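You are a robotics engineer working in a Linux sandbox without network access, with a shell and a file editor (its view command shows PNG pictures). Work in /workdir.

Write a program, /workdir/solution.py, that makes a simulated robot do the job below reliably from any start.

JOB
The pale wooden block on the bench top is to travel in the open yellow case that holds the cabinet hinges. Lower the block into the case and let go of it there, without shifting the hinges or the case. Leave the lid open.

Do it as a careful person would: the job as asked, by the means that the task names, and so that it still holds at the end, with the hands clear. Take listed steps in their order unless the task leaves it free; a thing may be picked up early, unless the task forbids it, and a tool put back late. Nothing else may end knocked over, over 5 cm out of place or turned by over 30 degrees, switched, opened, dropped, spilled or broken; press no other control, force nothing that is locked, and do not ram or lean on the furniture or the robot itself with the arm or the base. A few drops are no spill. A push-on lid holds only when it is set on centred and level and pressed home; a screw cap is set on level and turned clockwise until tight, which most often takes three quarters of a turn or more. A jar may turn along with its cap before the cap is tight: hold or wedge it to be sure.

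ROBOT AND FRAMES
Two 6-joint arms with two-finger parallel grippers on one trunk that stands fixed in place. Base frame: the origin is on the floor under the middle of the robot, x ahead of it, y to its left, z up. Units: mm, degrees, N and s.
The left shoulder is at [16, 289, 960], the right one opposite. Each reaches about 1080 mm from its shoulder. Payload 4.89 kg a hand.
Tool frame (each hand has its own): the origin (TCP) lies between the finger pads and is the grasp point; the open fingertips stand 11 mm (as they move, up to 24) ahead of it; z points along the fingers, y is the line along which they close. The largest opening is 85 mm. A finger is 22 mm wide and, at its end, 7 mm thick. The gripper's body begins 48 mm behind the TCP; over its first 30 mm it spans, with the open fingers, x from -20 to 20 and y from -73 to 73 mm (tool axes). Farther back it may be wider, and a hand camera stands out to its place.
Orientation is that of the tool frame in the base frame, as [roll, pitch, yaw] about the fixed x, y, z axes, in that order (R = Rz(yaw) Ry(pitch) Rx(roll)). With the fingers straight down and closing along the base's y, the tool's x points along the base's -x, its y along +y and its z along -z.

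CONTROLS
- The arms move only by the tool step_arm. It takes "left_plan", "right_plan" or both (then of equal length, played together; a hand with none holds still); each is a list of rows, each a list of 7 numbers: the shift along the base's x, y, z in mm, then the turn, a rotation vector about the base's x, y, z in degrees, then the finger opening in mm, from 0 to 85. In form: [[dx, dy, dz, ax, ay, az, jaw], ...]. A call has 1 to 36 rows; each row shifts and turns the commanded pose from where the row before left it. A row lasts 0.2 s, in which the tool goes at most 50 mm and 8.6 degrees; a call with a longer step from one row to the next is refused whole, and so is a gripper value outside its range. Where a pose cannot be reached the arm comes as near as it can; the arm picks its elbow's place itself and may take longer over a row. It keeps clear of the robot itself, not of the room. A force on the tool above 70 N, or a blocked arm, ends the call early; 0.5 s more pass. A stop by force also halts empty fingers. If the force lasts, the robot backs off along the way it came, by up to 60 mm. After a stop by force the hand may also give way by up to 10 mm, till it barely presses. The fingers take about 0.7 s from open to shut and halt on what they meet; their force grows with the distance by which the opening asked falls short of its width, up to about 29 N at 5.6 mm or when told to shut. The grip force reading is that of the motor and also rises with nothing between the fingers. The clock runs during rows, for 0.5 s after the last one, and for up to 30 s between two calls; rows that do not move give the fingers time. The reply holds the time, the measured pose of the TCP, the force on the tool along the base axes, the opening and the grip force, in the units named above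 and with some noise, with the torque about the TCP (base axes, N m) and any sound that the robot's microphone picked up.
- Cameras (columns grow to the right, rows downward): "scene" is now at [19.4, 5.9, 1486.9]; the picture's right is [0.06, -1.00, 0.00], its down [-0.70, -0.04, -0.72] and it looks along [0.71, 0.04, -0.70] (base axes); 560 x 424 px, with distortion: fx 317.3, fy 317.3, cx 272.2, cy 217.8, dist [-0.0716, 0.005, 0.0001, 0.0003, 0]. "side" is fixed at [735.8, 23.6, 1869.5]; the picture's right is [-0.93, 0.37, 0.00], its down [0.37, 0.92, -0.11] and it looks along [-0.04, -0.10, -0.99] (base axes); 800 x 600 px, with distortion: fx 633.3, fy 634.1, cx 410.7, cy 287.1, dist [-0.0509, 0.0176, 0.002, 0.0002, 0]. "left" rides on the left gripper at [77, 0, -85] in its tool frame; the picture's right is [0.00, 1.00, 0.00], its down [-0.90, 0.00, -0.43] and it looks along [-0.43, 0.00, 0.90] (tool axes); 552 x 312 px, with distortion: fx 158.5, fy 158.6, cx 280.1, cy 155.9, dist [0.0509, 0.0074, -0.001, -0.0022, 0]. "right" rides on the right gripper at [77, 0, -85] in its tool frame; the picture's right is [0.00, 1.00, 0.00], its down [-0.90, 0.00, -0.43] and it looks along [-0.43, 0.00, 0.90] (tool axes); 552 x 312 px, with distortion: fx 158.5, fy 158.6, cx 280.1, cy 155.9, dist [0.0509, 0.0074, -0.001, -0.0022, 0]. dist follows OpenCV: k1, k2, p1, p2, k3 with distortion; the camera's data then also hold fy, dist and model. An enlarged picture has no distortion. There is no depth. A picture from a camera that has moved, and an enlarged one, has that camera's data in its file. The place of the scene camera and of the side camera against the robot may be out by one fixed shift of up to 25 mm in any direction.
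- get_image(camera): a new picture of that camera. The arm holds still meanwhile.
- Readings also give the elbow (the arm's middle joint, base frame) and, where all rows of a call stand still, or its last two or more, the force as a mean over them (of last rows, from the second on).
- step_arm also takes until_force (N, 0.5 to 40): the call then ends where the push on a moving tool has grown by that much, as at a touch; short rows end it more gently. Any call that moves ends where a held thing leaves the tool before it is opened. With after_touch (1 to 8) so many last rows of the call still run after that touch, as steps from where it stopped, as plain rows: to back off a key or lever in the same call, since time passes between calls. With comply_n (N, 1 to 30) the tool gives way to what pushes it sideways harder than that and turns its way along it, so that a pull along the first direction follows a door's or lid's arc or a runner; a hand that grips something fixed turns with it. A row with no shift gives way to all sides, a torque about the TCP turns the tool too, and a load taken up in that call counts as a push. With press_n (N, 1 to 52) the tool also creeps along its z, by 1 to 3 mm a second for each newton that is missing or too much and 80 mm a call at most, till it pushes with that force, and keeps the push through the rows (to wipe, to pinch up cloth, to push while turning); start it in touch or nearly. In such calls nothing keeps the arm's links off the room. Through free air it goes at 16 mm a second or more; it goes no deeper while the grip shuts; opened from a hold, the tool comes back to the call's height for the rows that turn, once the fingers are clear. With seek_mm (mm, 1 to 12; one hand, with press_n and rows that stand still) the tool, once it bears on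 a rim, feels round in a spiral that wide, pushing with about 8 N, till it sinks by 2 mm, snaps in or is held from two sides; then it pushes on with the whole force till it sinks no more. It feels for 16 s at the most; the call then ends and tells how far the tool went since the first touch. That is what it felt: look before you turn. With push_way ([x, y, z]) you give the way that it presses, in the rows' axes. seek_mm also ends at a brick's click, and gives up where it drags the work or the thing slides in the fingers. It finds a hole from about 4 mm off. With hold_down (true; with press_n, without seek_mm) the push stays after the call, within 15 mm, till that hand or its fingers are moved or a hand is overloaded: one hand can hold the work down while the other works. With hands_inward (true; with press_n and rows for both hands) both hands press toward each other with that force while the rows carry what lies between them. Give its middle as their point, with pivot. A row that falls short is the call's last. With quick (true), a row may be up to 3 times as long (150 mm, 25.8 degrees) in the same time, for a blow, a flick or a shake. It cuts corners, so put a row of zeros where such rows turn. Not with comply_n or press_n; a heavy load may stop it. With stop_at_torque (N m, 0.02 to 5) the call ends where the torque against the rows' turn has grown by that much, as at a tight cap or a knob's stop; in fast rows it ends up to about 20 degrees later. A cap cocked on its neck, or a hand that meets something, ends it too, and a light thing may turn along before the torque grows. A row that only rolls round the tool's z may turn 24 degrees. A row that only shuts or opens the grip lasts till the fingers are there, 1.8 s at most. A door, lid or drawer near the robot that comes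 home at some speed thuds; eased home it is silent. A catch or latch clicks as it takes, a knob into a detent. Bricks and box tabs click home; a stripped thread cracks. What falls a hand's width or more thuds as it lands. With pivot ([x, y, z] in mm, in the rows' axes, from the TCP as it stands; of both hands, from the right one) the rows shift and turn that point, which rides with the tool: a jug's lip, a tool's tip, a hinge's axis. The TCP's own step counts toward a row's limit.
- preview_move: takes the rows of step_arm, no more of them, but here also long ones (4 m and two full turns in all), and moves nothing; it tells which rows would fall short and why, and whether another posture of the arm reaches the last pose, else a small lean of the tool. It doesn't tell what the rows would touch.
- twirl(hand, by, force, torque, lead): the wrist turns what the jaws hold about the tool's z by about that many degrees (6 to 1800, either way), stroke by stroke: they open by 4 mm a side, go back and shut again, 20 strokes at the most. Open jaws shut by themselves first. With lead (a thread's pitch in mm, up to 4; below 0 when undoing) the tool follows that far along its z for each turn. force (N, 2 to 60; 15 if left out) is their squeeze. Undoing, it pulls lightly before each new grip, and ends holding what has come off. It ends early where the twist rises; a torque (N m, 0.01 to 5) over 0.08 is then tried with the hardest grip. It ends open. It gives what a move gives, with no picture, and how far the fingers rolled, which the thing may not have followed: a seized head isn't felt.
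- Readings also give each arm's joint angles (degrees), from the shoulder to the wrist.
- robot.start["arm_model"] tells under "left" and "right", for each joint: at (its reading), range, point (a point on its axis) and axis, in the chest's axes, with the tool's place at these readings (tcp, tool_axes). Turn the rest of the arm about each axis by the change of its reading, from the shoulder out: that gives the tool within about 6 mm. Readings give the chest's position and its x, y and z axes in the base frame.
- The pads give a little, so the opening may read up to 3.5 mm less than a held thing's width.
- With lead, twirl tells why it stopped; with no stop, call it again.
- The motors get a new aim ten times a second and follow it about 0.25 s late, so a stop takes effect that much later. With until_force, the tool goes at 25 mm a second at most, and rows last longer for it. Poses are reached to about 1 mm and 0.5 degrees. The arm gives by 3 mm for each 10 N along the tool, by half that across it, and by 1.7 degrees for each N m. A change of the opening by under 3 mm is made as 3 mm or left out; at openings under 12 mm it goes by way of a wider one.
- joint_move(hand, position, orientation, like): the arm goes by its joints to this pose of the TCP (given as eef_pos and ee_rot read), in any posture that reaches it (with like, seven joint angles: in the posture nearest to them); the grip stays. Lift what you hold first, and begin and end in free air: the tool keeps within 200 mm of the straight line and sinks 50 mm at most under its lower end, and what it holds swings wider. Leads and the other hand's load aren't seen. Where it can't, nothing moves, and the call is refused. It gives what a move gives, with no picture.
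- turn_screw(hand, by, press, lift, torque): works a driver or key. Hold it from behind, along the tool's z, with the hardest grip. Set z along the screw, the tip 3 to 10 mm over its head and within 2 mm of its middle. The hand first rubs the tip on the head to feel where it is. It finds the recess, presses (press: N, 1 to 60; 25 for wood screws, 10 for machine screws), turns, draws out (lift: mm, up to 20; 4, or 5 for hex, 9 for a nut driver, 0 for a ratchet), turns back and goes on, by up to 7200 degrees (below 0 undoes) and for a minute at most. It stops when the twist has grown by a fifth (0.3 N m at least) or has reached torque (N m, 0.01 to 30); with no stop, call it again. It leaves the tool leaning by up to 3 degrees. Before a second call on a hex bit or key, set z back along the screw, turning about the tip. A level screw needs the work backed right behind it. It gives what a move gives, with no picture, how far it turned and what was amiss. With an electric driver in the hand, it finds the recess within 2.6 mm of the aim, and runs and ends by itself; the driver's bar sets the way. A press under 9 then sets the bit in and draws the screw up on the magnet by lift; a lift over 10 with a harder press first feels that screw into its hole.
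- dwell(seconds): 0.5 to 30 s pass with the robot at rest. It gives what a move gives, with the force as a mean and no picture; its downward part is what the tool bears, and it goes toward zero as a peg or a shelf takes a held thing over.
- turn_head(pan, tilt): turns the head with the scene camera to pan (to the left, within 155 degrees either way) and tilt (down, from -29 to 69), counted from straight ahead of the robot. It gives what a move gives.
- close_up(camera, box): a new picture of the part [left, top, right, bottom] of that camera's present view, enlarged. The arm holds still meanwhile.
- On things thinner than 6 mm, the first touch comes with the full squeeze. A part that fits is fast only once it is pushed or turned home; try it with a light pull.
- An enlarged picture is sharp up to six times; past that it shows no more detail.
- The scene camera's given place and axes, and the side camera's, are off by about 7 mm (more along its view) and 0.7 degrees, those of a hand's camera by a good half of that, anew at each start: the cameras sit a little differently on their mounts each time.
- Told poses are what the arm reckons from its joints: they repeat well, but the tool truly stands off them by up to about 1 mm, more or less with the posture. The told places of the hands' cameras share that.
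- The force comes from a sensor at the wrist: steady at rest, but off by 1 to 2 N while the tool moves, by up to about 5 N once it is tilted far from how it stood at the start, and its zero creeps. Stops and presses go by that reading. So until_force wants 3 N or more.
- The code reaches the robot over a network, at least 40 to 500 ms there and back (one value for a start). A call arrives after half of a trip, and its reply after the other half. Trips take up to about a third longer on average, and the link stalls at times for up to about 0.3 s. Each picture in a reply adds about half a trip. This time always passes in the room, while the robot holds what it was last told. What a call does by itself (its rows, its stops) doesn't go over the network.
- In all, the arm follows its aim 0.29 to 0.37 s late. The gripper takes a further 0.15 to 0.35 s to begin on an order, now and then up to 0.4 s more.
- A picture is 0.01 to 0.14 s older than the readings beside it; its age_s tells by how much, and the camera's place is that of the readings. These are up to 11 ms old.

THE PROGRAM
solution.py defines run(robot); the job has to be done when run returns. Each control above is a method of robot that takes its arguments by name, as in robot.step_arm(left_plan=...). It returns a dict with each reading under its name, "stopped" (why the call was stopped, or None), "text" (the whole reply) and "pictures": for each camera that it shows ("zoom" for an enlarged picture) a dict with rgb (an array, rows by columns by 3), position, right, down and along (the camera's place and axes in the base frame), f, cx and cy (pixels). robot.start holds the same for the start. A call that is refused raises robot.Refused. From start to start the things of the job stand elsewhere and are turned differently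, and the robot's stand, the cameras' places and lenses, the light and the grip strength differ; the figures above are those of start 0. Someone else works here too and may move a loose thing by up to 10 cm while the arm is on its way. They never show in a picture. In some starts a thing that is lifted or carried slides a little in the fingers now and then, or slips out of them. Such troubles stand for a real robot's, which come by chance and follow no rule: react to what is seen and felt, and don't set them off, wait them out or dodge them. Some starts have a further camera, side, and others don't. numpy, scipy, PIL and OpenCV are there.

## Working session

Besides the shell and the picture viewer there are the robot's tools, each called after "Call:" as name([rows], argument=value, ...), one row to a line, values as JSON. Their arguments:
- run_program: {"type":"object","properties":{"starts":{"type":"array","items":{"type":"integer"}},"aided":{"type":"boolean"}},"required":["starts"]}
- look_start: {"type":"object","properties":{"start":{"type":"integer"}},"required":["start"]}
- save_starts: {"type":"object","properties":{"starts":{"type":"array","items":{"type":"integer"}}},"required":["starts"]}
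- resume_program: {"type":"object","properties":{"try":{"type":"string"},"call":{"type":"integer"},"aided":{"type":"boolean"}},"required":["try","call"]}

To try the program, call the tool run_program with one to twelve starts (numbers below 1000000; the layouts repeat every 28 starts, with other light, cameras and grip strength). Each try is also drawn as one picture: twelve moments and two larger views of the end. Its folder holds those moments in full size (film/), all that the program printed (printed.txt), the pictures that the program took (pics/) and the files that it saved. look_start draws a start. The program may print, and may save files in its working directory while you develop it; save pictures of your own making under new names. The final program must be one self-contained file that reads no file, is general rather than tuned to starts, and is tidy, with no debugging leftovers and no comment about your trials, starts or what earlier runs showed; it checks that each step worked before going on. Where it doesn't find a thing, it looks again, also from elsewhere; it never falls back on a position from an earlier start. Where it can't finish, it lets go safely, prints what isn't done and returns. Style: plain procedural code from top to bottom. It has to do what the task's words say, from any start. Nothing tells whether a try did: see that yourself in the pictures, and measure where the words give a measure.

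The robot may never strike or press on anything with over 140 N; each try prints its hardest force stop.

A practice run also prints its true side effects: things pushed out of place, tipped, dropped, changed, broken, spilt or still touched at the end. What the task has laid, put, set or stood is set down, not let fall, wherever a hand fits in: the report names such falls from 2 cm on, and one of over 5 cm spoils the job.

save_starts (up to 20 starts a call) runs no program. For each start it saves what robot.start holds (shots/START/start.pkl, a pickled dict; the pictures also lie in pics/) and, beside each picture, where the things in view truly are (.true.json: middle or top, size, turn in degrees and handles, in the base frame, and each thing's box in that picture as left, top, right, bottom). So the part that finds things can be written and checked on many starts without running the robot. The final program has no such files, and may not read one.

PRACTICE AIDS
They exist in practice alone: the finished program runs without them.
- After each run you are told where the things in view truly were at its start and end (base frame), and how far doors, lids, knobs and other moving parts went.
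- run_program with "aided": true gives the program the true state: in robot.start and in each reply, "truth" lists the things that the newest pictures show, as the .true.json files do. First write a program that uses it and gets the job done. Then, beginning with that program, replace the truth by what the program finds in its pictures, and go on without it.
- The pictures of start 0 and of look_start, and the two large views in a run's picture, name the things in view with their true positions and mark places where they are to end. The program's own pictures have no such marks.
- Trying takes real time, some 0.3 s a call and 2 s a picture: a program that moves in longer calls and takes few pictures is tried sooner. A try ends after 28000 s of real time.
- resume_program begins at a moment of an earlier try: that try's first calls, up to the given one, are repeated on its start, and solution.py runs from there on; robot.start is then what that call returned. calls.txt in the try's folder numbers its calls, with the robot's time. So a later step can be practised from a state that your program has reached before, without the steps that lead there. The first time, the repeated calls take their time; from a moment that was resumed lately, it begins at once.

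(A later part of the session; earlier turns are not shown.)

View /workdir/runs/018_start2820/film.png

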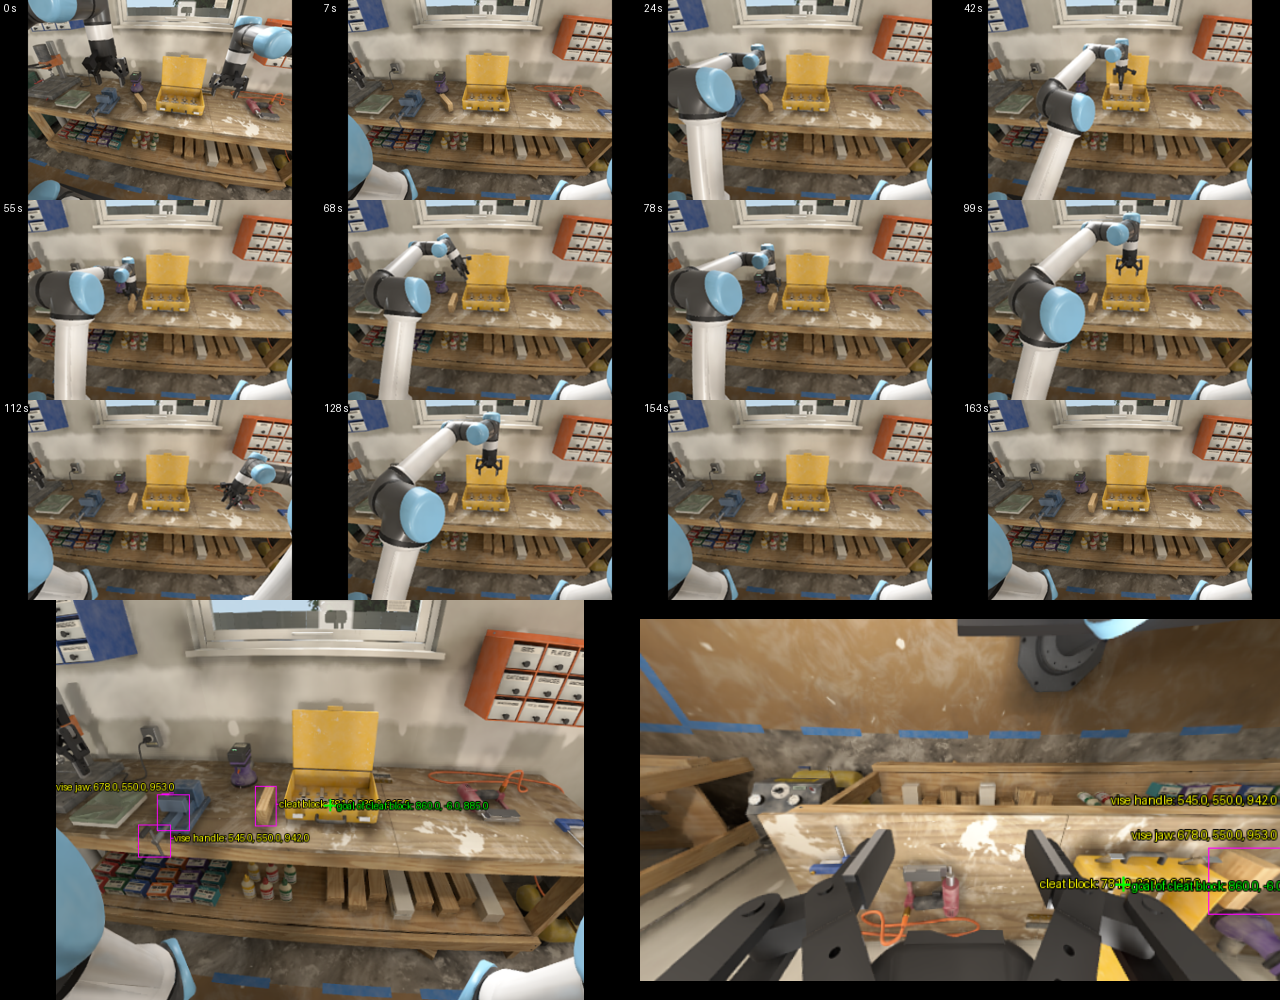

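```bash
cd /workdir; cat dev/p3_act.py
```

```text
def note(*values):  # dev
    text = [np.array2string(np.round(v, 1), suppress_small=True, max_line_width=999) if isinstance(v, np.ndarray) else f"{v:.2f}" if isinstance(v, float) else str(v) for v in values]  # dev
    open("log.txt", "a").write(" ".join(" ".join(text).split()) + "\n")  # dev
# ---------------------------------------------------------------- moving

def hand_pose(world, hand):
    """A hand's measured pose."""
    axes = Rotation.from_euler("xyz", world["state"][hand + "_ee_rot"], degrees=True).as_matrix()
    heading, lean, dip = Rotation.from_matrix(axes * [1, -1, -1]).as_euler("ZXY", degrees=True)
    return np.array([*world["state"][hand + "_eef_pos"], heading, -dip, lean])


def rows_along(waypoints, jaw, pace):
    """Rows for step_arm through the waypoints, easing in and out, with pace mm to a row."""
    legs = np.diff(waypoints, axis=0)
    effort = np.maximum(np.linalg.norm(legs[:, :3], axis=1) / pace, np.abs(legs[:, 3:]).sum(1) / 7.5) + 1e-6
    shares = np.ones(int(effort.sum()) + 2)
    shares[[0, -1]] = 0.5
    marks = np.r_[0, np.cumsum(shares)] * effort.sum() / shares.sum()
    poses = np.stack([np.interp(marks, np.r_[0, np.cumsum(effort)], column) for column in waypoints.T], 1)
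    axes = tool_axes(poses)
    turns = Rotation.from_matrix(axes[1:] @ axes[:-1].transpose(0, 2, 1)).as_rotvec(degrees=True)
    return np.c_[np.diff(poses[:, :3], axis=0), turns, np.full(len(turns), jaw)].tolist()


def play(world, hand, rows, **options):
    """Run rows on one arm. Tells whether they all ran."""
    robot = world["robot"]
    for first in range(0, len(rows), 36):
        try:
            reply = world["state"] = robot.step_arm(**{hand + "_plan": rows[first:first + 36]}, **options)
        except robot.Refused:
            note("REFUSED", __import__("sys").exc_info()[1])  # dev
            return False
        note("  play", hand[0], hand_pose(world, hand), *[np.array(reply[hand + k]) for k in ("_width", "_ft_force")], reply["time_s"], ("STOP " + reply["stopped"][:110]) if reply["stopped"] else "", "SHORT" * ("out of reach" in reply["text"]), *[line for line in reply["text"].split("\n") if "sound" in line or "heard" in line or "microphone" in line])  # dev
        if reply["stopped"] or "out of reach" in reply["text"]:
            return False
    return True


def arrived(world, hand, goal, within=3.0):
    """Whether a hand stands at a pose."""
    pose = hand_pose(world, hand)
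    turn = Rotation.from_matrix(tool_axes(pose) @ tool_axes(goal).T).magnitude()
    return np.linalg.norm(pose[:3] - goal[:3]) < within and np.degrees(turn) < 2.5


def move(world, hand, *goals, pace=30.0, **options):
    """Move a hand straight from pose to pose. Tells whether it went all the way."""
    waypoints = np.array([unwound(world["arms"][hand], pose) for pose in (hand_pose(world, hand), *goals)])
    return play(world, hand, rows_along(waypoints, world["jaw"][hand], pace), **options)


def travel(world, hand, goal, load=None):
    """Move a hand and its load round the obstacles to a pose, or as near as it reaches. Tells whether it did."""
    arm, shape, pace = world["arms"][hand], HAND_SHAPE, 45.0
    if load:
        sagged = box_shape(load["size"]) - load["grip"][:3] - [0, 0, 20]
        shape, pace = np.r_[shape, sagged @ tool_axes(load["grip"])], 30.0
    poses = route(arm, world["heights"], hand_pose(world, hand), goal, shape)
    if not play(world, hand, rows_along(poses, world["jaw"][hand], pace)):
        return False
    return arrived(world, hand, poses[-1]) or (move(world, hand, poses[-1]) and arrived(world, hand, poses[-1], 6.0))


def feel_down(world, hand, goal, beyond=0.0):
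    """Go slowly down to a pose and so far beyond it, until a touch. Tells whether it touched.

    A stop above the pose counts only if it comes again. A held block is then pressed a little
    harder, which levels it in the fingers where it has touched with one end.
    """
    arm, jaw, force = world["arms"][hand], world["jaw"][hand], 4.0
    goal = unwound(arm, goal)
    for _ in range(5):
        start = unwound(arm, hand_pose(world, hand))
        near = goal + (start - goal) * 20 / max(start[2] - goal[2], 20)
        rows = rows_along(np.array([start, near]), jaw, 8.0) if start[2] > near[2] + 1 else []
        rows += rows_along(np.array([near if rows else start, goal, shifted(goal, z=-beyond)]), jaw, 2.5)
        if play(world, hand, rows, until_force=force):
            return False
        height = hand_pose(world, hand)[2]
        if start[2] - height < 2 or height - goal[2] < 3 or (jaw == 0 and not holds(world, hand)):
            break
        force = 8.0 if jaw == 0 and height - goal[2] < 40 else 4.0
    return True


def set_jaw(world, hand, opening):
    """Open or shut a gripper and wait for it."""
    world["jaw"][hand] = opening
    play(world, hand, [[0, 0, 0, 0, 0, 0, opening]] * 2)


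def holds(world, hand):
    """Whether the shut fingers stand on something as thick as the block."""
    return world["jaw"][hand] == 0 and world["state"][hand + "_width"] > 30


def rise(world, hand, by):
    """Lift a hand straight up, as far as it reaches."""
    arm, pose = world["arms"][hand], hand_pose(world, hand)
    heights = [z for z in np.linspace(by, 0, 12) if reachable(arm, raised(arm, pose, z), 1.0)]
    top = raised(arm, pose, max(heights, default=0.0))
    return move(world, hand, top, drawn_in(arm, shifted(top, z=pose[2] + by - top[2])), pace=15.0)


def park(world, hand):
    """Take an empty hand back beside the trunk, out of the head's view."""
    goal = np.array([400.0, 540.0 * SIDE[hand], 1260.0, 180.0, 0.0, 0.0])
    return arrived(world, hand, goal, 10.0) or travel(world, hand, goal) or travel(world, hand, goal)


def reach_out(world, hand, goal, opening):
    """Park the other hand and bring this one, empty, to a pose. Tells whether it got there."""
    park(world, "right" if hand == "left" else "left")
    world["jaw"][hand] = opening
    return travel(world, hand, goal)


# ---------------------------------------------------------------- looking

def hand_picture(world, hand):
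    """A new picture from a hand's camera, with its place corrected as far as that is known."""
    picture = world["robot"].get_image(camera=hand)["pictures"][hand]
    position = picture["position"] + tool_axes(hand_pose(world, hand)) @ world["camera shift"][hand]
    return prepare(dict(picture, position=position), world["state"][hand + "_width"])


def head_pictures(world, pan):
    """With the arms parked, the head's whole view and enlarged views of the bench in it."""
    robot = world["robot"]
    for hand in SIDE:
        park(world, hand)
    world["state"] = robot.turn_head(pan=pan, tilt=36)
    whole = prepare(robot.get_image(camera="scene")["pictures"]["scene"])
    rows, columns = whole["rgb"].shape[:2]
    enlarged = []
    for side in (270, -230):
        corners = project(whole, grid([620, 1120], [side - 300, side + 300], [BENCH_Z, BENCH_Z + 160]))[0]
        low = np.clip(corners.min(0), 0, [columns - 120, rows - 90])
        high = np.clip(corners.max(0), low + [120, 90], [columns, rows])
        reply = robot.close_up(camera="scene", box=[int(value) for value in (*low, *high)])
        enlarged.append(prepare(reply["pictures"]["zoom"]))
    return whole, enlarged


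def view_case(world, case, back):
    """A picture into the case from so far before its middle, by the hand that gets there best."""
    views = []
    for hand, side in SIDE.items():
        wanted = shifted(case, -back, 140 * side, 1110 - case[2], yaw=-90 * side, pitch=30)
        pose = drawn_in(world["arms"][hand], wanted)
        views.append((np.linalg.norm(pose - wanted) + 40 * (hand == "right"), hand, pose))
    _, hand, pose = min(views, key=lambda view: view[0])
    reach_out(world, hand, pose, 85.0)
    return hand_picture(world, hand)


def locate_case(world):
    """Find the case and its hinges, and keep the head's pictures, lined up with the case. Tells whether it did."""
    for pan, back in ((4, 45), (-25, 80), (30, 20)):
        whole, enlarged = head_pictures(world, pan)
        spotted = spot_case(whole)
        if spotted is None:
            continue
        guess = np.r_[spotted[:2], BENCH_Z + CASE[2] / 2, spotted[3:]]
        world["heights"] = obstacle_heights([], guess)
        picture = view_case(world, guess, back)
        case, score = find_case(picture, guess, 104, 30)
        hinges = find_hinges(picture, case)
        note("case", guess[:2], case, score, "hinges", len(hinges), np.sort(hinges[:, 0])[15:16])  # dev
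        if score > 0.25 and len(hinges) > 15 and np.sort(hinges[:, 0])[15] > -CASE[0] / 2 + WALL + 60:
            error = case[:3] - spotted[:3]
            note("head error", error)  # dev
            head = [dict(view, position=view["position"] + error) for view in enlarged]
            world.update(case=case, hinges=hinges, head=head, views=[], heights=obstacle_heights([], case))
            return True
    return False


def map_bench(world, picture, block, size):
    """Refine the map of obstacles with a hand's picture of the block and what stands around it."""
    if not world["views"]:
        world["views"] = [(without_box(view, block, size), 4) for view in world["head"]]
    world["views"].append((without_box(picture, block, size), 1))
    world["heights"] = obstacle_heights(world["views"], world["case"])
    np.save(f"heights{world['state']['time_s']:.0f}.npy", world["heights"].astype(np.int16))  # dev


def bench_places(world, middle, half_x, half_y):
    """Places on the bench around a middle, outside the case."""
    places = grid(middle[0] + span(half_x, 7), middle[1] + span(half_y, 7), [BENCH_Z])
    inside = local(world["case"], places)
    return places[(np.abs(inside[:, 1]) > CASE[1] / 2 + 15) | (inside[:, 0] < -CASE[0] / 2 - 15)]


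def best_stance(picture, places):
    """The block near the places, in the stance that fits best: its pose, its stance and its score."""
    fits = []
    for stance in BLOCK:
        pose, score = find_block(picture, places, stance)
        note("  stance", stance, pose, score)  # dev
        fits.append((pose, stance, score))
    return max(fits, key=lambda fit: fit[2] + 0.03 * (fit[1] == "on edge"))


def view_from_above(world, place):
    """A picture of the bench around a place, from high above."""
    hand = "left" if place[1] > -100 else "right"
    pose = drawn_in(world["arms"][hand], [place[0] + 20, place[1], 1190, 180, 0, 0])
    pose[4] = -np.degrees(np.arctan2(place[0] + 20 - pose[0], 450))
    reach_out(world, hand, pose, 85.0)
    return hand_picture(world, hand)


def locate_block(world, last_seen):
    """Find the block on the bench and map the things around it. Gives its pose and stance, or None.

    It looks from place to place until it is sure, and failing that takes the likeliest fit.
    """
    if last_seen is None:
        places = bench_places(world, [870, 0], 260, 640)
        fits = [find_block(picture, places, "on edge") for picture in world["head"]]
        note("head fits", *[value for fit in fits for value in fit])  # dev
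        hints = [pose for pose, score in sorted(fits, key=lambda fit: -fit[1]) if score > 0.4]
    else:
        hints = [last_seen]
    best, best_score = None, min(0.3 + 0.06 * len(world["mistaken"]), 0.42)
    for hint in hints + list(grid([740, 960], [300, -50, -450])):
        picture = view_from_above(world, hint)
        block, stance, score = best_stance(picture, bench_places(world, hint, 150, 220))
        note("above", hint[:2], block, stance, score)  # dev
        if any(np.linalg.norm(block[:2] - place[:2]) < 40 for place in world["mistaken"]):
            score -= 0.18
        if score > best_score:
            best, best_score = (picture, block, stance), score
        if score > 0.42:
            break
    if best is None:
        return None
    picture, block, stance = best
    map_bench(world, picture, block, BLOCK[stance])
    return block, stance


def look_at_grip(world, load, just_gripped=False):
    """Look how the block sits in the fingers, and keep that grip. Gives the picture without the block.

    The fingers centre the block, so an offset to the side is the camera's own error. So is one in
    height, as long as the block still stands where it was gripped.
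    """
    hand = load["hand"]
    picture, pose = hand_picture(world, hand), hand_pose(world, hand)
    seen, score = fit_grip(picture, pose, load["size"], load["grip"])
    note("closed" if just_gripped else "grip", (seen - load["grip"])[:3], seen[[0, 2, 4]], score)  # dev
    if score > 0.2:
        error = (seen - load["grip"]) * [0, 1, just_gripped, 0, 0, 0]
        shift = error[:3] @ tool_axes(seen)
        load["grip"] = seen - error
        world["camera shift"][hand] += shift
        picture["position"] += tool_axes(pose) @ shift
    return without_box(picture, block_in(pose, load["grip"]), load["size"])


def follow_case(world, picture):
    """Find the case again, where it was or where it has been moved to. Gives how far off that is, or None."""
    near, far = (find_case(picture, world["case"], shift, turn) for shift, turn in ((16, 3), (112, 15)))
    case, score = far if far[1] > near[1] + 0.05 else near
    note("case held", (near[0] - world["case"])[[0, 1, 3]], near[1], (far[0] - world["case"])[[0, 1, 3]], far[1])  # dev
    if score < 0.4:
        return None
    distance = np.linalg.norm(case[:2] - world["case"][:2])
    world.update(case=case, heights=obstacle_heights(world["views"], case) if distance > 20 else world["heights"])
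    return distance


def lies_in_case(world, load):
    """Whether the block is seen on the case's floor where it was let go, from there or from another side."""
    stood, case = load["stood"], world["case"]
    toppled = stood + shifted(case, x=-20, z=(BLOCK["flat"][2] - BLOCK["on edge"][2]) / 2) - case
    for again in (False, True):
        picture = view_case(world, case, 60) if again else hand_picture(world, load["hand"])
        fits = [fit_nearby(picture, stood, BLOCK["on edge"], 6), fit_nearby(picture, toppled, BLOCK["flat"], 10)]
        note("check", local(stood, fits[0][0]), fits[0][1], fits[1][1])  # dev
        if max(score for _, score in fits) > 0.3:
            return True
    return False


# ---------------------------------------------------------------- the job

def hover_over(world, block, stance):
    """Bring a hand over the block and look until both agree. Gives the block, the hand, its pose and grip, or None."""
    size = BLOCK[stance]
    grasp = choose_grasp(world, block, stance)
    for _ in range(4):
        if grasp is None:
            break
        hand, pose, _ = grasp
        note("grasp", hand, pose, overlap(world["heights"], pose, HAND_SHAPE))  # dev
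        if not reach_out(world, hand, shifted(pose, z=110), min(size[1] + 32, 85.0)):
            world["failed"].append(pose)
            break
        picture = hand_picture(world, hand)
        seen, score = find_block(picture, bench_places(world, block, 112, 112), stance)
        note("hover", seen, score)  # dev
        if score < 0.45:
            world["mistaken"].append(block)
            break
        steady = np.linalg.norm(seen[:2] - block[:2]) < 18 and abs(half_turn(seen[3] - block[3])) < 6
        block = seen
        map_bench(world, picture, block, size)
        grasp = choose_grasp(world, block, stance)
        if steady and grasp and grasp[0] == hand and np.cos(np.radians(grasp[1][3] - pose[3])) > 0.9:
            note("final grasp", hand, grasp[1], overlap(world["heights"], grasp[1], HAND_SHAPE))  # dev
            return block, *grasp
    return None


def straddle(world, hand, pose, block, stance):
    """Lower the open fingers to either side of the block. Tells whether they got there."""
    if not travel(world, hand, shifted(pose, z=90)) or feel_down(world, hand, shifted(pose, z=CLEAR_OF_BLOCK)):
        world["failed"].append(pose)
        return False
    seen, score = find_block(hand_picture(world, hand), bench_places(world, block, 70, 70), stance)
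    along, across, _ = local(block, seen)
    note("low", local(block, seen), half_turn(seen[3] - block[3]), score)  # dev
    if score < 0.35 or abs(along) > 15 or abs(across) > 7 or abs(half_turn(seen[3] - block[3])) > 7:
        return False
    pose = pose + shifted(block, y=across) - block
    if feel_down(world, hand, pose) or not arrived(world, hand, pose, 5.0):
        world["failed"].append(pose)
        return False
    return True


def let_go(world, hand, clearance):
    """Open the fingers a little and draw them straight up."""
    opening = min(world["state"][hand + "_width"] + 8, 85.0)
    set_jaw(world, hand, opening)
    if world["state"][hand + "_width"] < opening - 2:
        set_jaw(world, hand, opening)
    rise(world, hand, clearance)


def pick(world, block, stance):
    """Take the block and lift it. Gives the load, or None."""
    found = hover_over(world, block, stance)
    if found is None:
        return None
    block, hand, pose, grip = found
    if not straddle(world, hand, pose, block, stance):
        rise(world, hand, CLEAR_OF_RIM)
        return None
    set_jaw(world, hand, 0.0)
    if abs(world["state"][hand + "_width"] - BLOCK[stance][1]) > 6:
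        world["failed"].append(pose)
        let_go(world, hand, CLEAR_OF_RIM)
        return None
    load = {"hand": hand, "size": BLOCK[stance], "grip": grip, "from": hand_pose(world, hand)}
    look_at_grip(world, load, just_gripped=True)
    if stance != "on edge":
        x, _, z, _, tilt, _ = load["grip"]
        load.update(size=BLOCK[stance][::-1], grip=np.array([z, 0, -x, 0, tilt - 90, 0]))
    rise(world, hand, CLEAR_OF_BLOCK)
    return load


def set_down(world, load, place, clearance, leeway):
    """From so far above a place, lower the block until it touches. Tells whether it let go of it there.

    It doesn't if the touch comes higher up than the leeway allows: the block is then on top of something.
    """
    hand = load["hand"]
    goal = hand_for(place, load["grip"])
    top = raised(world["arms"][hand], goal, clearance)
    if not holds(world, hand) or not move(world, hand, top, pace=15.0):
        return False
    touched = feel_down(world, hand, goal, 20.0)
    if not holds(world, hand):
        return False
    look_at_grip(world, load)
    block = block_in(hand_pose(world, hand), load["grip"])
    gap = block[2] - place[2]
    note("set down", touched, "hand", hand_pose(world, hand)[2] - goal[2], "gap", gap)  # dev
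    if touched and gap < leeway:
        load["stood"] = np.r_[block[:2], place[2:]]
        let_go(world, hand, CLEAR_OF_RIM)
        return True
    move(world, hand, top, pace=15.0)
    return False


def put_in_case(world, load, seat):
    """Carry the block over the case, line it up there and stand it on the floor. Tells whether it did."""
    hand = load["hand"]
    for _ in range(3):
        if seat is None or not holds(world, hand):
            return False
        if not travel(world, hand, raised(world["arms"][hand], hand_for(seat, load["grip"]), CLEAR_OF_RIM), load):
            return False
        distance = follow_case(world, look_at_grip(world, load))
        seat = None if distance is None else seat_in_case(world, hand, load["grip"])
        if seat is not None and distance < 20:
            note("seat", seat, local(world["case"], seat))  # dev
            places = (shifted(seat, y=-toward_wall * SIDE[hand]) for toward_wall in (0, 6))
            return any(set_down(world, load, place, CLEAR_OF_RIM, 4.5) for place in places)
    return False


def put_on_bench(world, load):
    """Stand the block on the bench for a new grip; failing that, put it back where it was taken."""
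    hand, shunned = load["hand"], []
    while holds(world, hand) and len(shunned) < 3:
        rest = choose_rest(world, load, shunned)
        note("rest", rest)  # dev
        if rest is None:
            break
        if travel(world, hand, hand_for(shifted(rest, z=CLEAR_OF_BLOCK), load["grip"]), load):
            look_at_grip(world, load)
            set_down(world, load, rest, CLEAR_OF_BLOCK, 17.0)
        shunned.append(rest)
    if holds(world, hand):
        travel(world, hand, shifted(load["from"], z=CLEAR_OF_BLOCK), load)
        pose = hand_pose(world, hand)
        feel_down(world, hand, shifted(pose, z=load["from"][2] - pose[2]), 20.0)
        let_go(world, hand, CLEAR_OF_RIM)


def stow_block(world):
    """Do the job. Gives what stood in the way, or None if it is done."""
    if not locate_case(world):
        return "no yellow case with room beside its hinges was found"
    last_seen = None
    for _ in range(ATTEMPTS):
        found = locate_block(world, last_seen)
        if found is None:
            return "the block wasn't found on the bench, nor seen to stand in the case"
        last_seen, stance = found
        load = pick(world, last_seen, stance)
        if load is None:
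            continue
        on_edge = load["size"][2] == BLOCK["on edge"][2]
        seat = seat_in_case(world, load["hand"], load["grip"]) if on_edge else None
        if seat is not None and put_in_case(world, load, seat) and lies_in_case(world, load):
            return None
        put_on_bench(world, load)
        last_seen = hand_pose(world, load["hand"])
        if seat is not None and not locate_case(world):
            return "the block wasn't seen to stand in the case, which shows no room for another attempt"
    return f"the block isn't in the case after {ATTEMPTS} attempts"


def run(robot):
    world = {"robot": robot, "state": robot.start, "arms": {hand: arm_geometry(robot.start, hand) for hand in SIDE},
             "jaw": {hand: 85.0 for hand in SIDE}, "camera shift": {hand: np.zeros(3) for hand in SIDE},
             "heights": np.full((len(MAP_X), len(MAP_Y)), BENCH_Z), "failed": [], "mistaken": []}
    trouble = stow_block(world)
    for hand in SIDE:
        park(world, hand)
    print(f"Not done: {trouble}." if trouble else "Done: the block is in the case, beside the hinges.")
```

```bash
cd /workdir; cat /tmp/v.py; python3 /tmp/v.py 018_start2820 1 17; sh dev/build.sh; cat dev/build.sh; cat dev/p1_vision.py
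```

```text
import sys,glob,os;sys.path[:0]=['/workdir/dev']
from lp import *
r=sys.argv[1];ns=sorted(int(os.path.basename(f)[:3]) for f in glob.glob(f'/workdir/runs/{r}/pics/*_left.png')+glob.glob(f'/workdir/runs/{r}/pics/*_right.png'))
ns=[n for n in ns if n>0][int(sys.argv[2]):int(sys.argv[3])]
ims=[load(r,n)['rgb'] for n in ns]
mont(ims,3,'/tmp/a.png',ns)
cd /workdir
cat dev/p1_vision.py dev/p2_plan.py dev/p3_act.py > solution.py
if [ "$1" = final ]; then sed -i '/  # dev$/d' solution.py; fi
python3 -m py_compile solution.py && rm -rf __pycache__
"""Put the pale wooden block into the open yellow case, beside the hinges.

Lengths are in mm and angles in degrees, in the base frame.
A box's pose is [x, y, z, yaw, pitch, roll] of its middle.
A hand's pose is [x, y, z, heading, tilt, lean] of its TCP: the heading is the way that its camera
side faces, the tilt swings the fingers that way and the lean swings them sideways.
A grip is a hand's pose in the frame of the block that it holds.
"""
import cv2
import numpy as np
from scipy import ndimage
from scipy.spatial.transform import Rotation

BENCH_Z = 880.0
CASE = np.array([240.0, 340.0, 85.0])
LID = np.array([235.0, 330.0, 10.0])
LID_ON_CASE = np.array([148.0, 0.0, 160.0])
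WALL = 10.0
FLOOR_Z = BENCH_Z + 5
RIM_Z = BENCH_Z + CASE[2]
BLOCK = {"on edge": np.array([160.0, 38.0, 70.0]),
         "flat": np.array([160.0, 70.0, 38.0]),
         "on end": np.array([70.0, 38.0, 160.0])}

SIDE = {"left": 1, "right": -1}
# The block is held across its width, 9 mm in from a face. Unless it is on edge, it is held at a
# slant, from which a quarter turn takes it from flat to on end, and from on end to on edge.
GRIPS = {"on edge": np.array([[0, 0, 26, 0, tilt, 0] for tilt in range(0, 50, 5)], float),
         "flat": np.array([[0, 0, 10, 0, 45, 0]], float),
         "on end": np.array([[-26, 0, 0, 0, 50, 0]], float)}
MAX_TILT = 43.0
CLEAR_OF_BLOCK = 45.0
CLEAR_OF_RIM = 115.0
CARRY_Z = 1060.0
SPARE_LENGTH = 4.0
ATTEMPTS = 10
GLARE = 85.0
MAP_X, MAP_Y, MAP_CELL = np.arange(480.0, 1250.0, 10.0), np.arange(-800.0, 800.0, 10.0), 10.0
# Corners of the open gripper, its camera and the wrist, in the tool frame.
HAND_SHAPE = np.array([[x, y * side, z] for side in (-1, 0, 1) for x, y, z in [
    (-11, 42, 18), (11, 42, 18), (-14, 66, -33), (14, 66, -33), (-20, 72, -75), (20, 72, -75),
    (-57, 22, -90), (-40, 38, -115), (40, 38, -115), (62, 16, -88), (96, 16, -88),
    (-42, 40, -160), (42, 40, -160), (-55, 55, -215), (55, 55, -215)]], float)


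# ---------------------------------------------------------------- geometry

def grid(*axes):
    """Every combination of the given values, one to a row."""
    return np.stack(np.meshgrid(*axes, indexing="ij"), -1).reshape(-1, len(axes)).astype(float)


def span(half, step):
    """Values from -half to half that include zero."""
    return step * np.arange(-(half // step), half // step + 1)


def box_axes(poses):
    """Rotation matrices of box poses."""
    angles = np.asarray(poses)[..., [3, 5, 4]] * [1, 1, -1]
    return Rotation.from_euler("ZXY", angles, degrees=True).as_matrix()


def tool_axes(poses):
    """Rotation matrices of hand poses."""
    return box_axes(poses) * [1, -1, -1]


def shifted(poses, x=0.0, y=0.0, z=0.0, yaw=0.0, pitch=0.0):
    """Poses moved along their own level axes and turned."""
    poses = np.array(poses, float)
    cos, sin = np.cos(np.radians(poses[..., 3])), np.sin(np.radians(poses[..., 3]))
    change = np.broadcast_arrays(x * cos - y * sin, x * sin + y * cos, z, yaw, pitch, 0.0)
    return poses + np.stack(change, -1)


def local(pose, points):
    """Points in the frame of a box's pose."""
    return (np.asarray(points)[..., :3] - pose[:3]) @ box_axes(pose)


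def hand_for(blocks, grips):
    """Hand poses that bring a held block to the given upright poses."""
    x, y, z, _, tilt, _ = np.moveaxis(grips, -1, 0)
    return shifted(blocks, x, y, z, pitch=tilt)


def block_in(pose, grips):
    """The poses of a block that a hand at this pose holds with these grips."""
    blocks = shifted(pose, pitch=-grips[..., 4])
    blocks[..., :3] -= np.einsum("...ij,...j->...i", box_axes(blocks), grips[..., :3])
    return blocks


def half_turn(angle):
    """An angle between undirected lines, from -90 to 90."""
    return (angle + 90) % 180 - 90


def project(picture, points):
    """Pixels of points, and whether the picture covers them."""
    rays = points - picture["position"]
    depth = rays @ picture["along"]
    x = rays @ picture["right"] / np.maximum(depth, 1.0)
    y = rays @ picture["down"] / np.maximum(depth, 1.0)
    k1, k2, p1, p2, k3 = picture.get("dist", np.zeros(5))
    r2 = np.minimum(x * x + y * y, 5.0)
    gain = 1 + r2 * (k1 + r2 * (k2 + r2 * k3))
    u = picture["cx"] + picture["f"] * (x * gain + 2 * p1 * x * y + p2 * (r2 + 2 * x * x))
    v = picture["cy"] + picture.get("fy", picture["f"]) * (y * gain + 2 * p2 * x * y + p1 * (r2 + 2 * y * y))
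    rows, columns = picture["rgb"].shape[:2]
    covered = (depth > 20) & (r2 < 5) & (u > 1) & (u < columns - 2) & (v > 1) & (v < rows - 2)
    return np.stack([u, v], -1), covered


def sample(image, pixels):
    """An image's interpolated values at pixels."""
    flat = pixels.reshape(-1, 2).astype(np.float32)
    table = np.pad(flat, ((0, -len(flat) % 1024), (0, 0))).reshape(-1, 1024, 2)
    values = cv2.remap(image, table, None, cv2.INTER_LINEAR, borderMode=cv2.BORDER_REPLICATE)
    return values.reshape((-1,) + image.shape[2:])[:len(flat)].reshape(pixels.shape[:-1] + image.shape[2:])


# ---------------------------------------------------------------- seeing

def prepare(picture, opening=None):
    """Add Lab colours to a picture, and for each pixel the height up to which the gripper hides things."""
    lab = cv2.cvtColor(picture["rgb"].astype(np.float32) / 255, cv2.COLOR_RGB2Lab)
    v, u = np.indices(lab.shape[:2])
    x, y = (u - picture["cx"]) / picture["f"], (v - picture["cy"]) / picture["f"]
    palm = fingers = np.zeros(x.shape, bool)
    if opening is not None:
        palm = y > 0.57
        fingers = (np.abs(x) > opening / 280) & (y > np.maximum(0.09, 0.65 * np.abs(x) - opening / 400 - 0.04))
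    top = np.float32(picture["position"][2])
    return dict(picture, lab=lab, hidden=top * (palm | fingers), hidden_by_palm=top * palm)


def without_box(picture, pose, size):
    """The picture with what lies behind a box marked as hidden."""
    corners = pose[:3] + grid(*[[-length / 2 - 5, length / 2 + 5] for length in size]) @ box_axes(pose).T
    hull = cv2.convexHull(project(picture, corners)[0].astype(np.int32))
    box = cv2.fillConvexPoly(np.zeros_like(picture["hidden"]), hull, corners[:, 2].max())
    return dict(picture, hidden=np.maximum(picture["hidden"], box))


def in_sight(picture, points):
    """Pixels of points, and whether the picture shows them."""
    pixels, covered = project(picture, points)
    return pixels, covered & (sample(picture["hidden"], pixels) < points[..., 2])


def outline(picture, poses, size, count):
    """The outlines of boxes, by pose, edge and point: pixels, outward normals, and whether they show."""
    axes = box_axes(poses)
    eye = np.einsum("nij,ni->nj", axes, picture["position"] - poses[:, :3])
    edges, on_outline = [], []
    for along, a, b in grid([0, 1, 2], [-1, 1], [-1, 1]).astype(int):
        i, j = (along + 1) % 3, (along + 2) % 3
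        edge = np.zeros((count, 3))
        edge[:, along], edge[:, i], edge[:, j] = np.linspace(-0.8, 0.8, count), a, b
        edges.append(edge * size / 2)
        on_outline.append((a * eye[:, i] > size[i] / 2) != (b * eye[:, j] > size[j] / 2))
    on_outline = np.stack(on_outline, 1)
    chosen = np.argsort(~on_outline, axis=1, kind="stable")[:, :6]
    points = np.array(edges)[chosen] @ axes.transpose(0, 2, 1)[:, None] + poses[:, None, None, :3]
    pixels, seen = in_sight(picture, points)
    normal = np.gradient(pixels, axis=2)[..., ::-1] * [1, -1]
    normal /= np.linalg.norm(normal, axis=-1, keepdims=True) + 1e-9
    middle = project(picture, poses[:, None, None, :3])[0]
    normal *= np.sign(np.sum(normal * (pixels - middle), -1, keepdims=True))
    return pixels, normal, seen & np.take_along_axis(on_outline, chosen, 1)[..., None]


def climb(score, pose, steps, rounds):
    """Improve a pose by trying every mix of the steps around it, halving them where none helps."""
    mixes = grid(*[[0, -1, 1]] * len(steps))
    for _ in range(12 * rounds):
        trials = pose + mixes @ steps
        scores = score(trials)
        best = int(np.argmax(scores))
        pose = trials[best]
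        if best == 0:
            steps, rounds = steps / 2, rounds - 1
        if rounds == 0:
            break
    return pose, float(scores[best])


def level_steps(shift, turn):
    """Steps for climb that keep a box level."""
    return np.diag([shift, shift, 0.0, turn, 0.0, 0.0])[[0, 1, 3]]


def bench_colour(picture, middle):
    """The usual Lab colour of the bench around a place."""
    pixels, covered = project(picture, grid(middle[0] + span(150, 10), middle[1] + span(350, 10), [BENCH_Z]))
    colours = sample(picture["lab"], pixels[covered]) if covered.any() else picture["lab"].reshape(-1, 3)
    woody = (colours[:, 2] > 6) & (colours[:, 2] < 38) & (colours[:, 0] > 0.6 * np.percentile(colours[:, 0], 80))
    return np.median(colours[woody] if woody.any() else colours, 0)


def wood_step(inner, outer, bench):
    """From -1 to 1, how much the colours at an edge look like the block: yellower than the bench, or glaring.

    Bright light bleaches the wood, so yellow counts for more where it is light.
    """
    yellow, beyond = (lab[..., 2] * np.interp(lab[..., 0], [78, 88], [1.0, 1.3]) for lab in (inner, outer))
    lighter, case_yellow = inner[..., 0] - outer[..., 0], 0.7 * bench[2] + 25
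    glare = np.clip((inner[..., 0] - GLARE) / 5, 0, 1)
    step = yellow - np.maximum(beyond, bench[2] - 4)
    step = np.where(outer[..., 2] > case_yellow, 0.4 * (outer - inner)[..., 2], step)
    step = np.where(glare > 0, np.maximum(step, 0.3 * glare * lighter), step)
    step += 0.15 * np.minimum(np.abs(lighter), 30)
    wooden = np.maximum(np.clip((yellow - bench[2] + 8) / 8, 0, 1), glare * np.clip(yellow / 8, 0, 1))
    return step / (np.abs(step) + 2) * wooden * np.clip((case_yellow + 6 - inner[..., 2]) / 6, 0, 1)


def any_step(inner, outer):
    """From 0 to 1, how much the colours at an edge differ."""
    step = np.linalg.norm((inner - outer) * np.float32([0.6, 1, 1]), axis=-1)
    return step / (step + 12)


def box_scorer(picture, size, gap, count, bench=None):
    """A function that tells, from 0 to 1, how well poses of a box fit the edges in a picture.

    Given the bench's colour, it asks for the block's wood. Otherwise any change of colour will do.
    """
    image = cv2.GaussianBlur(picture["lab"], (0, 0), max(0.45 * gap, 0.6))
    dv, du = np.gradient(image * np.float32([0.5, 1, 1]), axis=(0, 1))
    direction = np.dstack([(du * du).sum(2), (2 * du * dv).sum(2), (dv * dv).sum(2)])
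    direction /= direction[..., :1] + direction[..., 2:] + 0.05

    def score(poses):
        pixels, normal, seen = outline(picture, poses, size, count)
        inner, outer = sample(image, pixels - gap * normal), sample(image, pixels + gap * normal)
        step = any_step(inner, outer) if bench is None else wood_step(inner, outer, bench)
        aligned = np.sum(sample(direction, pixels) * normal[..., [0, 0, 1]] * normal[..., [0, 1, 1]], -1)
        support = np.where(step > 0, step * aligned ** 2, step)
        share = seen.mean(2)
        edges = np.maximum((support * seen).mean(2) / (share + 1e-6), 0)
        return ((np.sqrt(edges) * share).sum(1) / np.maximum(share.sum(1), 1.0 if bench is None else 3.0)) ** 2

    return score


def find_block(picture, places, stance):
    """The best pose for the block with its foot near one of the places, and its score."""
    size = BLOCK[stance]
    places = places + [0, 0, size[2] / 2]
    pixels, covered = project(picture, places)
    if not covered.any():
        return np.zeros(6), 0.0
    bench = bench_colour(picture, places[covered].mean(0))
    light, _, yellow = sample(cv2.GaussianBlur(picture["lab"], (0, 0), 1.5), pixels).T
    places = places[covered & ((yellow >= min(bench[2], yellow[covered].max())) | (light > GLARE))]
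    scale = picture["f"] / np.median((places - picture["position"]) @ picture["along"])
    rough = box_scorer(picture, size, max(1.5, 6 * scale), 4, bench)
    fine = box_scorer(picture, size, max(1.6, 3 * scale), 12, bench)
    yaws = np.arange(0, 180, 6)
    scores = np.array([rough(np.c_[places, np.tile([yaw, 0, 0], (len(places), 1))]) for yaw in yaws])
    poses = np.c_[places, yaws[scores.argmax(0)], np.zeros((len(places), 2))]
    scores = scores.max(0)
    fits = []
    for _ in range(8):
        pose = poses[np.argmax(scores)]
        scores[np.linalg.norm(places - pose[:3], axis=1) < 15] = -1
        pose = climb(rough, pose, level_steps(3, 3), 1)[0]
        fits.append(climb(fine, pose, level_steps(2, 2), 3))
    return max(fits, key=lambda fit: fit[1])


def yellow_map(picture):
    """How much each pixel has of the case's yellow, from 0 to 1."""
    return np.clip((cv2.GaussianBlur(picture["lab"][..., 2], (0, 0), 0.7) - 22) / 26, 0, 1)


def case_scorer(picture, gap, count, with_lid):
    """A function that tells, from 0 to 1, how well poses fit the yellow case in the picture."""
    image = cv2.GaussianBlur(yellow_map(picture), (0, 0), 0.45 * gap)

    def score(poses):
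        parts = [(poses, CASE)] + [(shifted(poses, *LID_ON_CASE, pitch=80), LID)] * with_lid
        outlines = [outline(picture, boxes, size, count) for boxes, size in parts]
        pixels, normal, seen = (np.concatenate(values, 1) for values in zip(*outlines))
        step = sample(image, pixels - gap * normal) - sample(image, pixels + gap * normal)
        return (np.maximum(step, 0) * seen).sum((1, 2)) / np.maximum(seen.sum((1, 2)), 1.5 * count)

    return score


def spot_case(picture):
    """The case's pose as a far camera sees it, with its lid in the largest yellow patch; None if there is none.

    Its height is left free in the fit, to take up the camera's error.
    """
    yellowness = cv2.GaussianBlur(picture["lab"][..., 2], (0, 0), 0.7)
    limit = 0.7 * bench_colour(picture, [850, 0])[2] + 22
    patches, count = ndimage.label(ndimage.binary_closing(yellowness > limit, iterations=2))
    if count == 0:
        return None
    patch = patches == 1 + np.argmax(np.bincount(patches.ravel())[1:])
    poses = grid(np.arange(620, 1150, 10), span(720, 10), BENCH_Z + CASE[2] / 2 + span(48, 12), [0], [0], [0])
    pixels, covered = project(picture, shifted(poses, *LID_ON_CASE)[:, :3])
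    poses = poses[covered & (sample(patch.astype(np.float32), pixels) > 0.5)]
    if len(poses) < 2000:
        return None
    best = poses[np.argmax(case_scorer(picture, 3.5, 6, True)(poses))]
    return climb(case_scorer(picture, 2.0, 20, True), best, 4 * np.eye(6)[:3], 3)[0]


def find_case(picture, guess, shift, turn):
    """The best pose of the case within a shift and a turn of the guess, and its score.

    Its height is left free in the fit, to take up the camera's error along its view.
    Of poses that fit alike, as when both its ends are out of view, the nearest to the guess wins.
    """
    def near_guess(score):
        return lambda poses: score(poses) - np.linalg.norm(poses[:, :2] - guess[:2], axis=1) / 1500

    scale = picture["f"] / np.linalg.norm(guess[:3] - picture["position"])
    rough = near_guess(case_scorer(picture, max(2.0, 8 * scale), 10, False))
    fine = near_guess(case_scorer(picture, 2.5, 30, False))
    poses = guess + grid(span(shift, 8), span(shift, 8), [0], span(turn, 3), [0], [0])
    pose = climb(rough, poses[np.argmax(rough(poses))], level_steps(4, 1.5), 2)[0]
    pose, score = climb(fine, pose, np.diag([2, 2, 2, 0.8, 0, 0])[:4], 4)
    return np.r_[pose[:2], guess[2], pose[3:]], score


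def find_hinges(picture, case):
    """Points of the hinges, in the case's frame: what is grey on its floor and, unlike glare, has sharp edges."""
    xs, ys = span(CASE[0] / 2 - 20, 2), span(CASE[1] / 2 - 20, 2)
    points = grid(xs, ys, [FLOOR_Z + 6 - case[2]])
    pixels, seen = in_sight(picture, case[:3] + points @ box_axes(case).T)
    eye = local(case, picture["position"])
    at_rim = points + (eye - points) * (CASE[2] / 2 - points[0, 2]) / (eye[2] - points[0, 2])
    seen &= np.all(np.abs(at_rim[:, :2]) < CASE[:2] / 2 - 20, 1)
    if not seen.any():
        return points[:0]
    seen = seen.reshape(len(xs), len(ys))
    light, _, yellow = sample(picture["lab"], pixels).T.reshape(3, *seen.shape)
    yellow = ndimage.gaussian_filter(yellow, 0.8)
    grey = seen & (yellow < 0.7 * ndimage.grey_closing(yellow * seen, size=21) - 2)
    sharpness = ndimage.gaussian_gradient_magnitude(light, 0.8)
    edges = sharpness > max(0.2 * np.percentile(sharpness[seen], 99), 2.5 * np.median(sharpness[seen]))
    patches = ndimage.label(ndimage.binary_opening(grey) & ndimage.binary_dilation(edges, iterations=2))[0].ravel()
    return points[(patches > 0) & (np.bincount(patches)[patches] > 80)]


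def fit_grip(picture, pose, size, grip):
    """The grip near the given one with which the hand at this pose is seen to hold the block, and its score."""
    picture = dict(picture, hidden=picture["hidden_by_palm"])
    rough, fine = box_scorer(picture, size, 2.0, 40), box_scorer(picture, size, 1.0, 40)
    grips = grip + grid(span(12, 3), span(6, 1.5), 6 + span(21, 3), [0], [0], [0])
    best = grips[np.argmax(rough(block_in(pose, grips)))]
    return climb(lambda trials: fine(block_in(pose, trials)), best, np.diag([1.5, 0.6, 2, 0, 0, 0])[:3], 3)


def fit_nearby(picture, guess, size, reach):
    """The best level pose of a box within reach of a guess, and its score."""
    x, y, yaw = grid(span(reach, 2), span(reach, 2), span(4, 2)).T
    poses = shifted(guess, x, y, yaw=yaw)
    best = poses[np.argmax(box_scorer(picture, size, 1.8, 40)(poses))]
    return climb(box_scorer(picture, size, 1.0, 40), best, level_steps(1, 1), 2)


def obstacle_heights(views, case):
    """How high things reach over each cell of the bench: the space that no picture shows to be clear."""
    levels = np.arange(BENCH_Z + 10, BENCH_Z + 190, 15)
    points = grid(MAP_X, MAP_Y, levels)
    filled, clear = np.zeros(len(points), bool), np.zeros(len(points), bool)
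    for picture, slack in views:
        bench = bench_colour(picture, case)
        lab = cv2.GaussianBlur(picture["lab"], (0, 0), 1.0)
        tint = lab[..., 2] / (lab[..., 0] + 16) - bench[2] / (bench[0] + 16)
        foreign = ((tint < -0.07) & (lab[..., 0] < 0.75 * bench[0])) | (lab[..., 2] < bench[2] - 23)
        foreign = ndimage.binary_closing(ndimage.binary_opening(foreign), iterations=3)
        foreign = ndimage.binary_dilation(ndimage.binary_fill_holes(foreign), iterations=slack)
        pixels, seen = in_sight(picture, points)
        hit = sample(foreign.astype(np.float32), pixels) > 0.5
        filled |= seen & hit
        clear |= seen & ~hit
    filled, clear = (cells.reshape(len(MAP_X), len(MAP_Y), len(levels)) for cells in (filled, clear))
    standing = filled & ~clear & ~clear[..., :1]
    heights = ndimage.grey_opening(np.where(standing, levels, BENCH_Z).max(2), size=2)
    cells = local(case, grid(MAP_X, MAP_Y, [0])).reshape(len(MAP_X), len(MAP_Y), 3)
    beside, behind = np.abs(cells[..., 1]) < CASE[1] / 2 + 3, cells[..., 0] - CASE[0] / 2
    heights[beside & (behind > -CASE[0] - 55) & (behind < 0)] = RIM_Z
    heights[beside & (behind >= 0) & (behind < 70)] = RIM_Z + LID[0] + 15
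    heights = ndimage.grey_dilation(heights, size=3)
    heights[0] = BENCH_Z
    return heights
```

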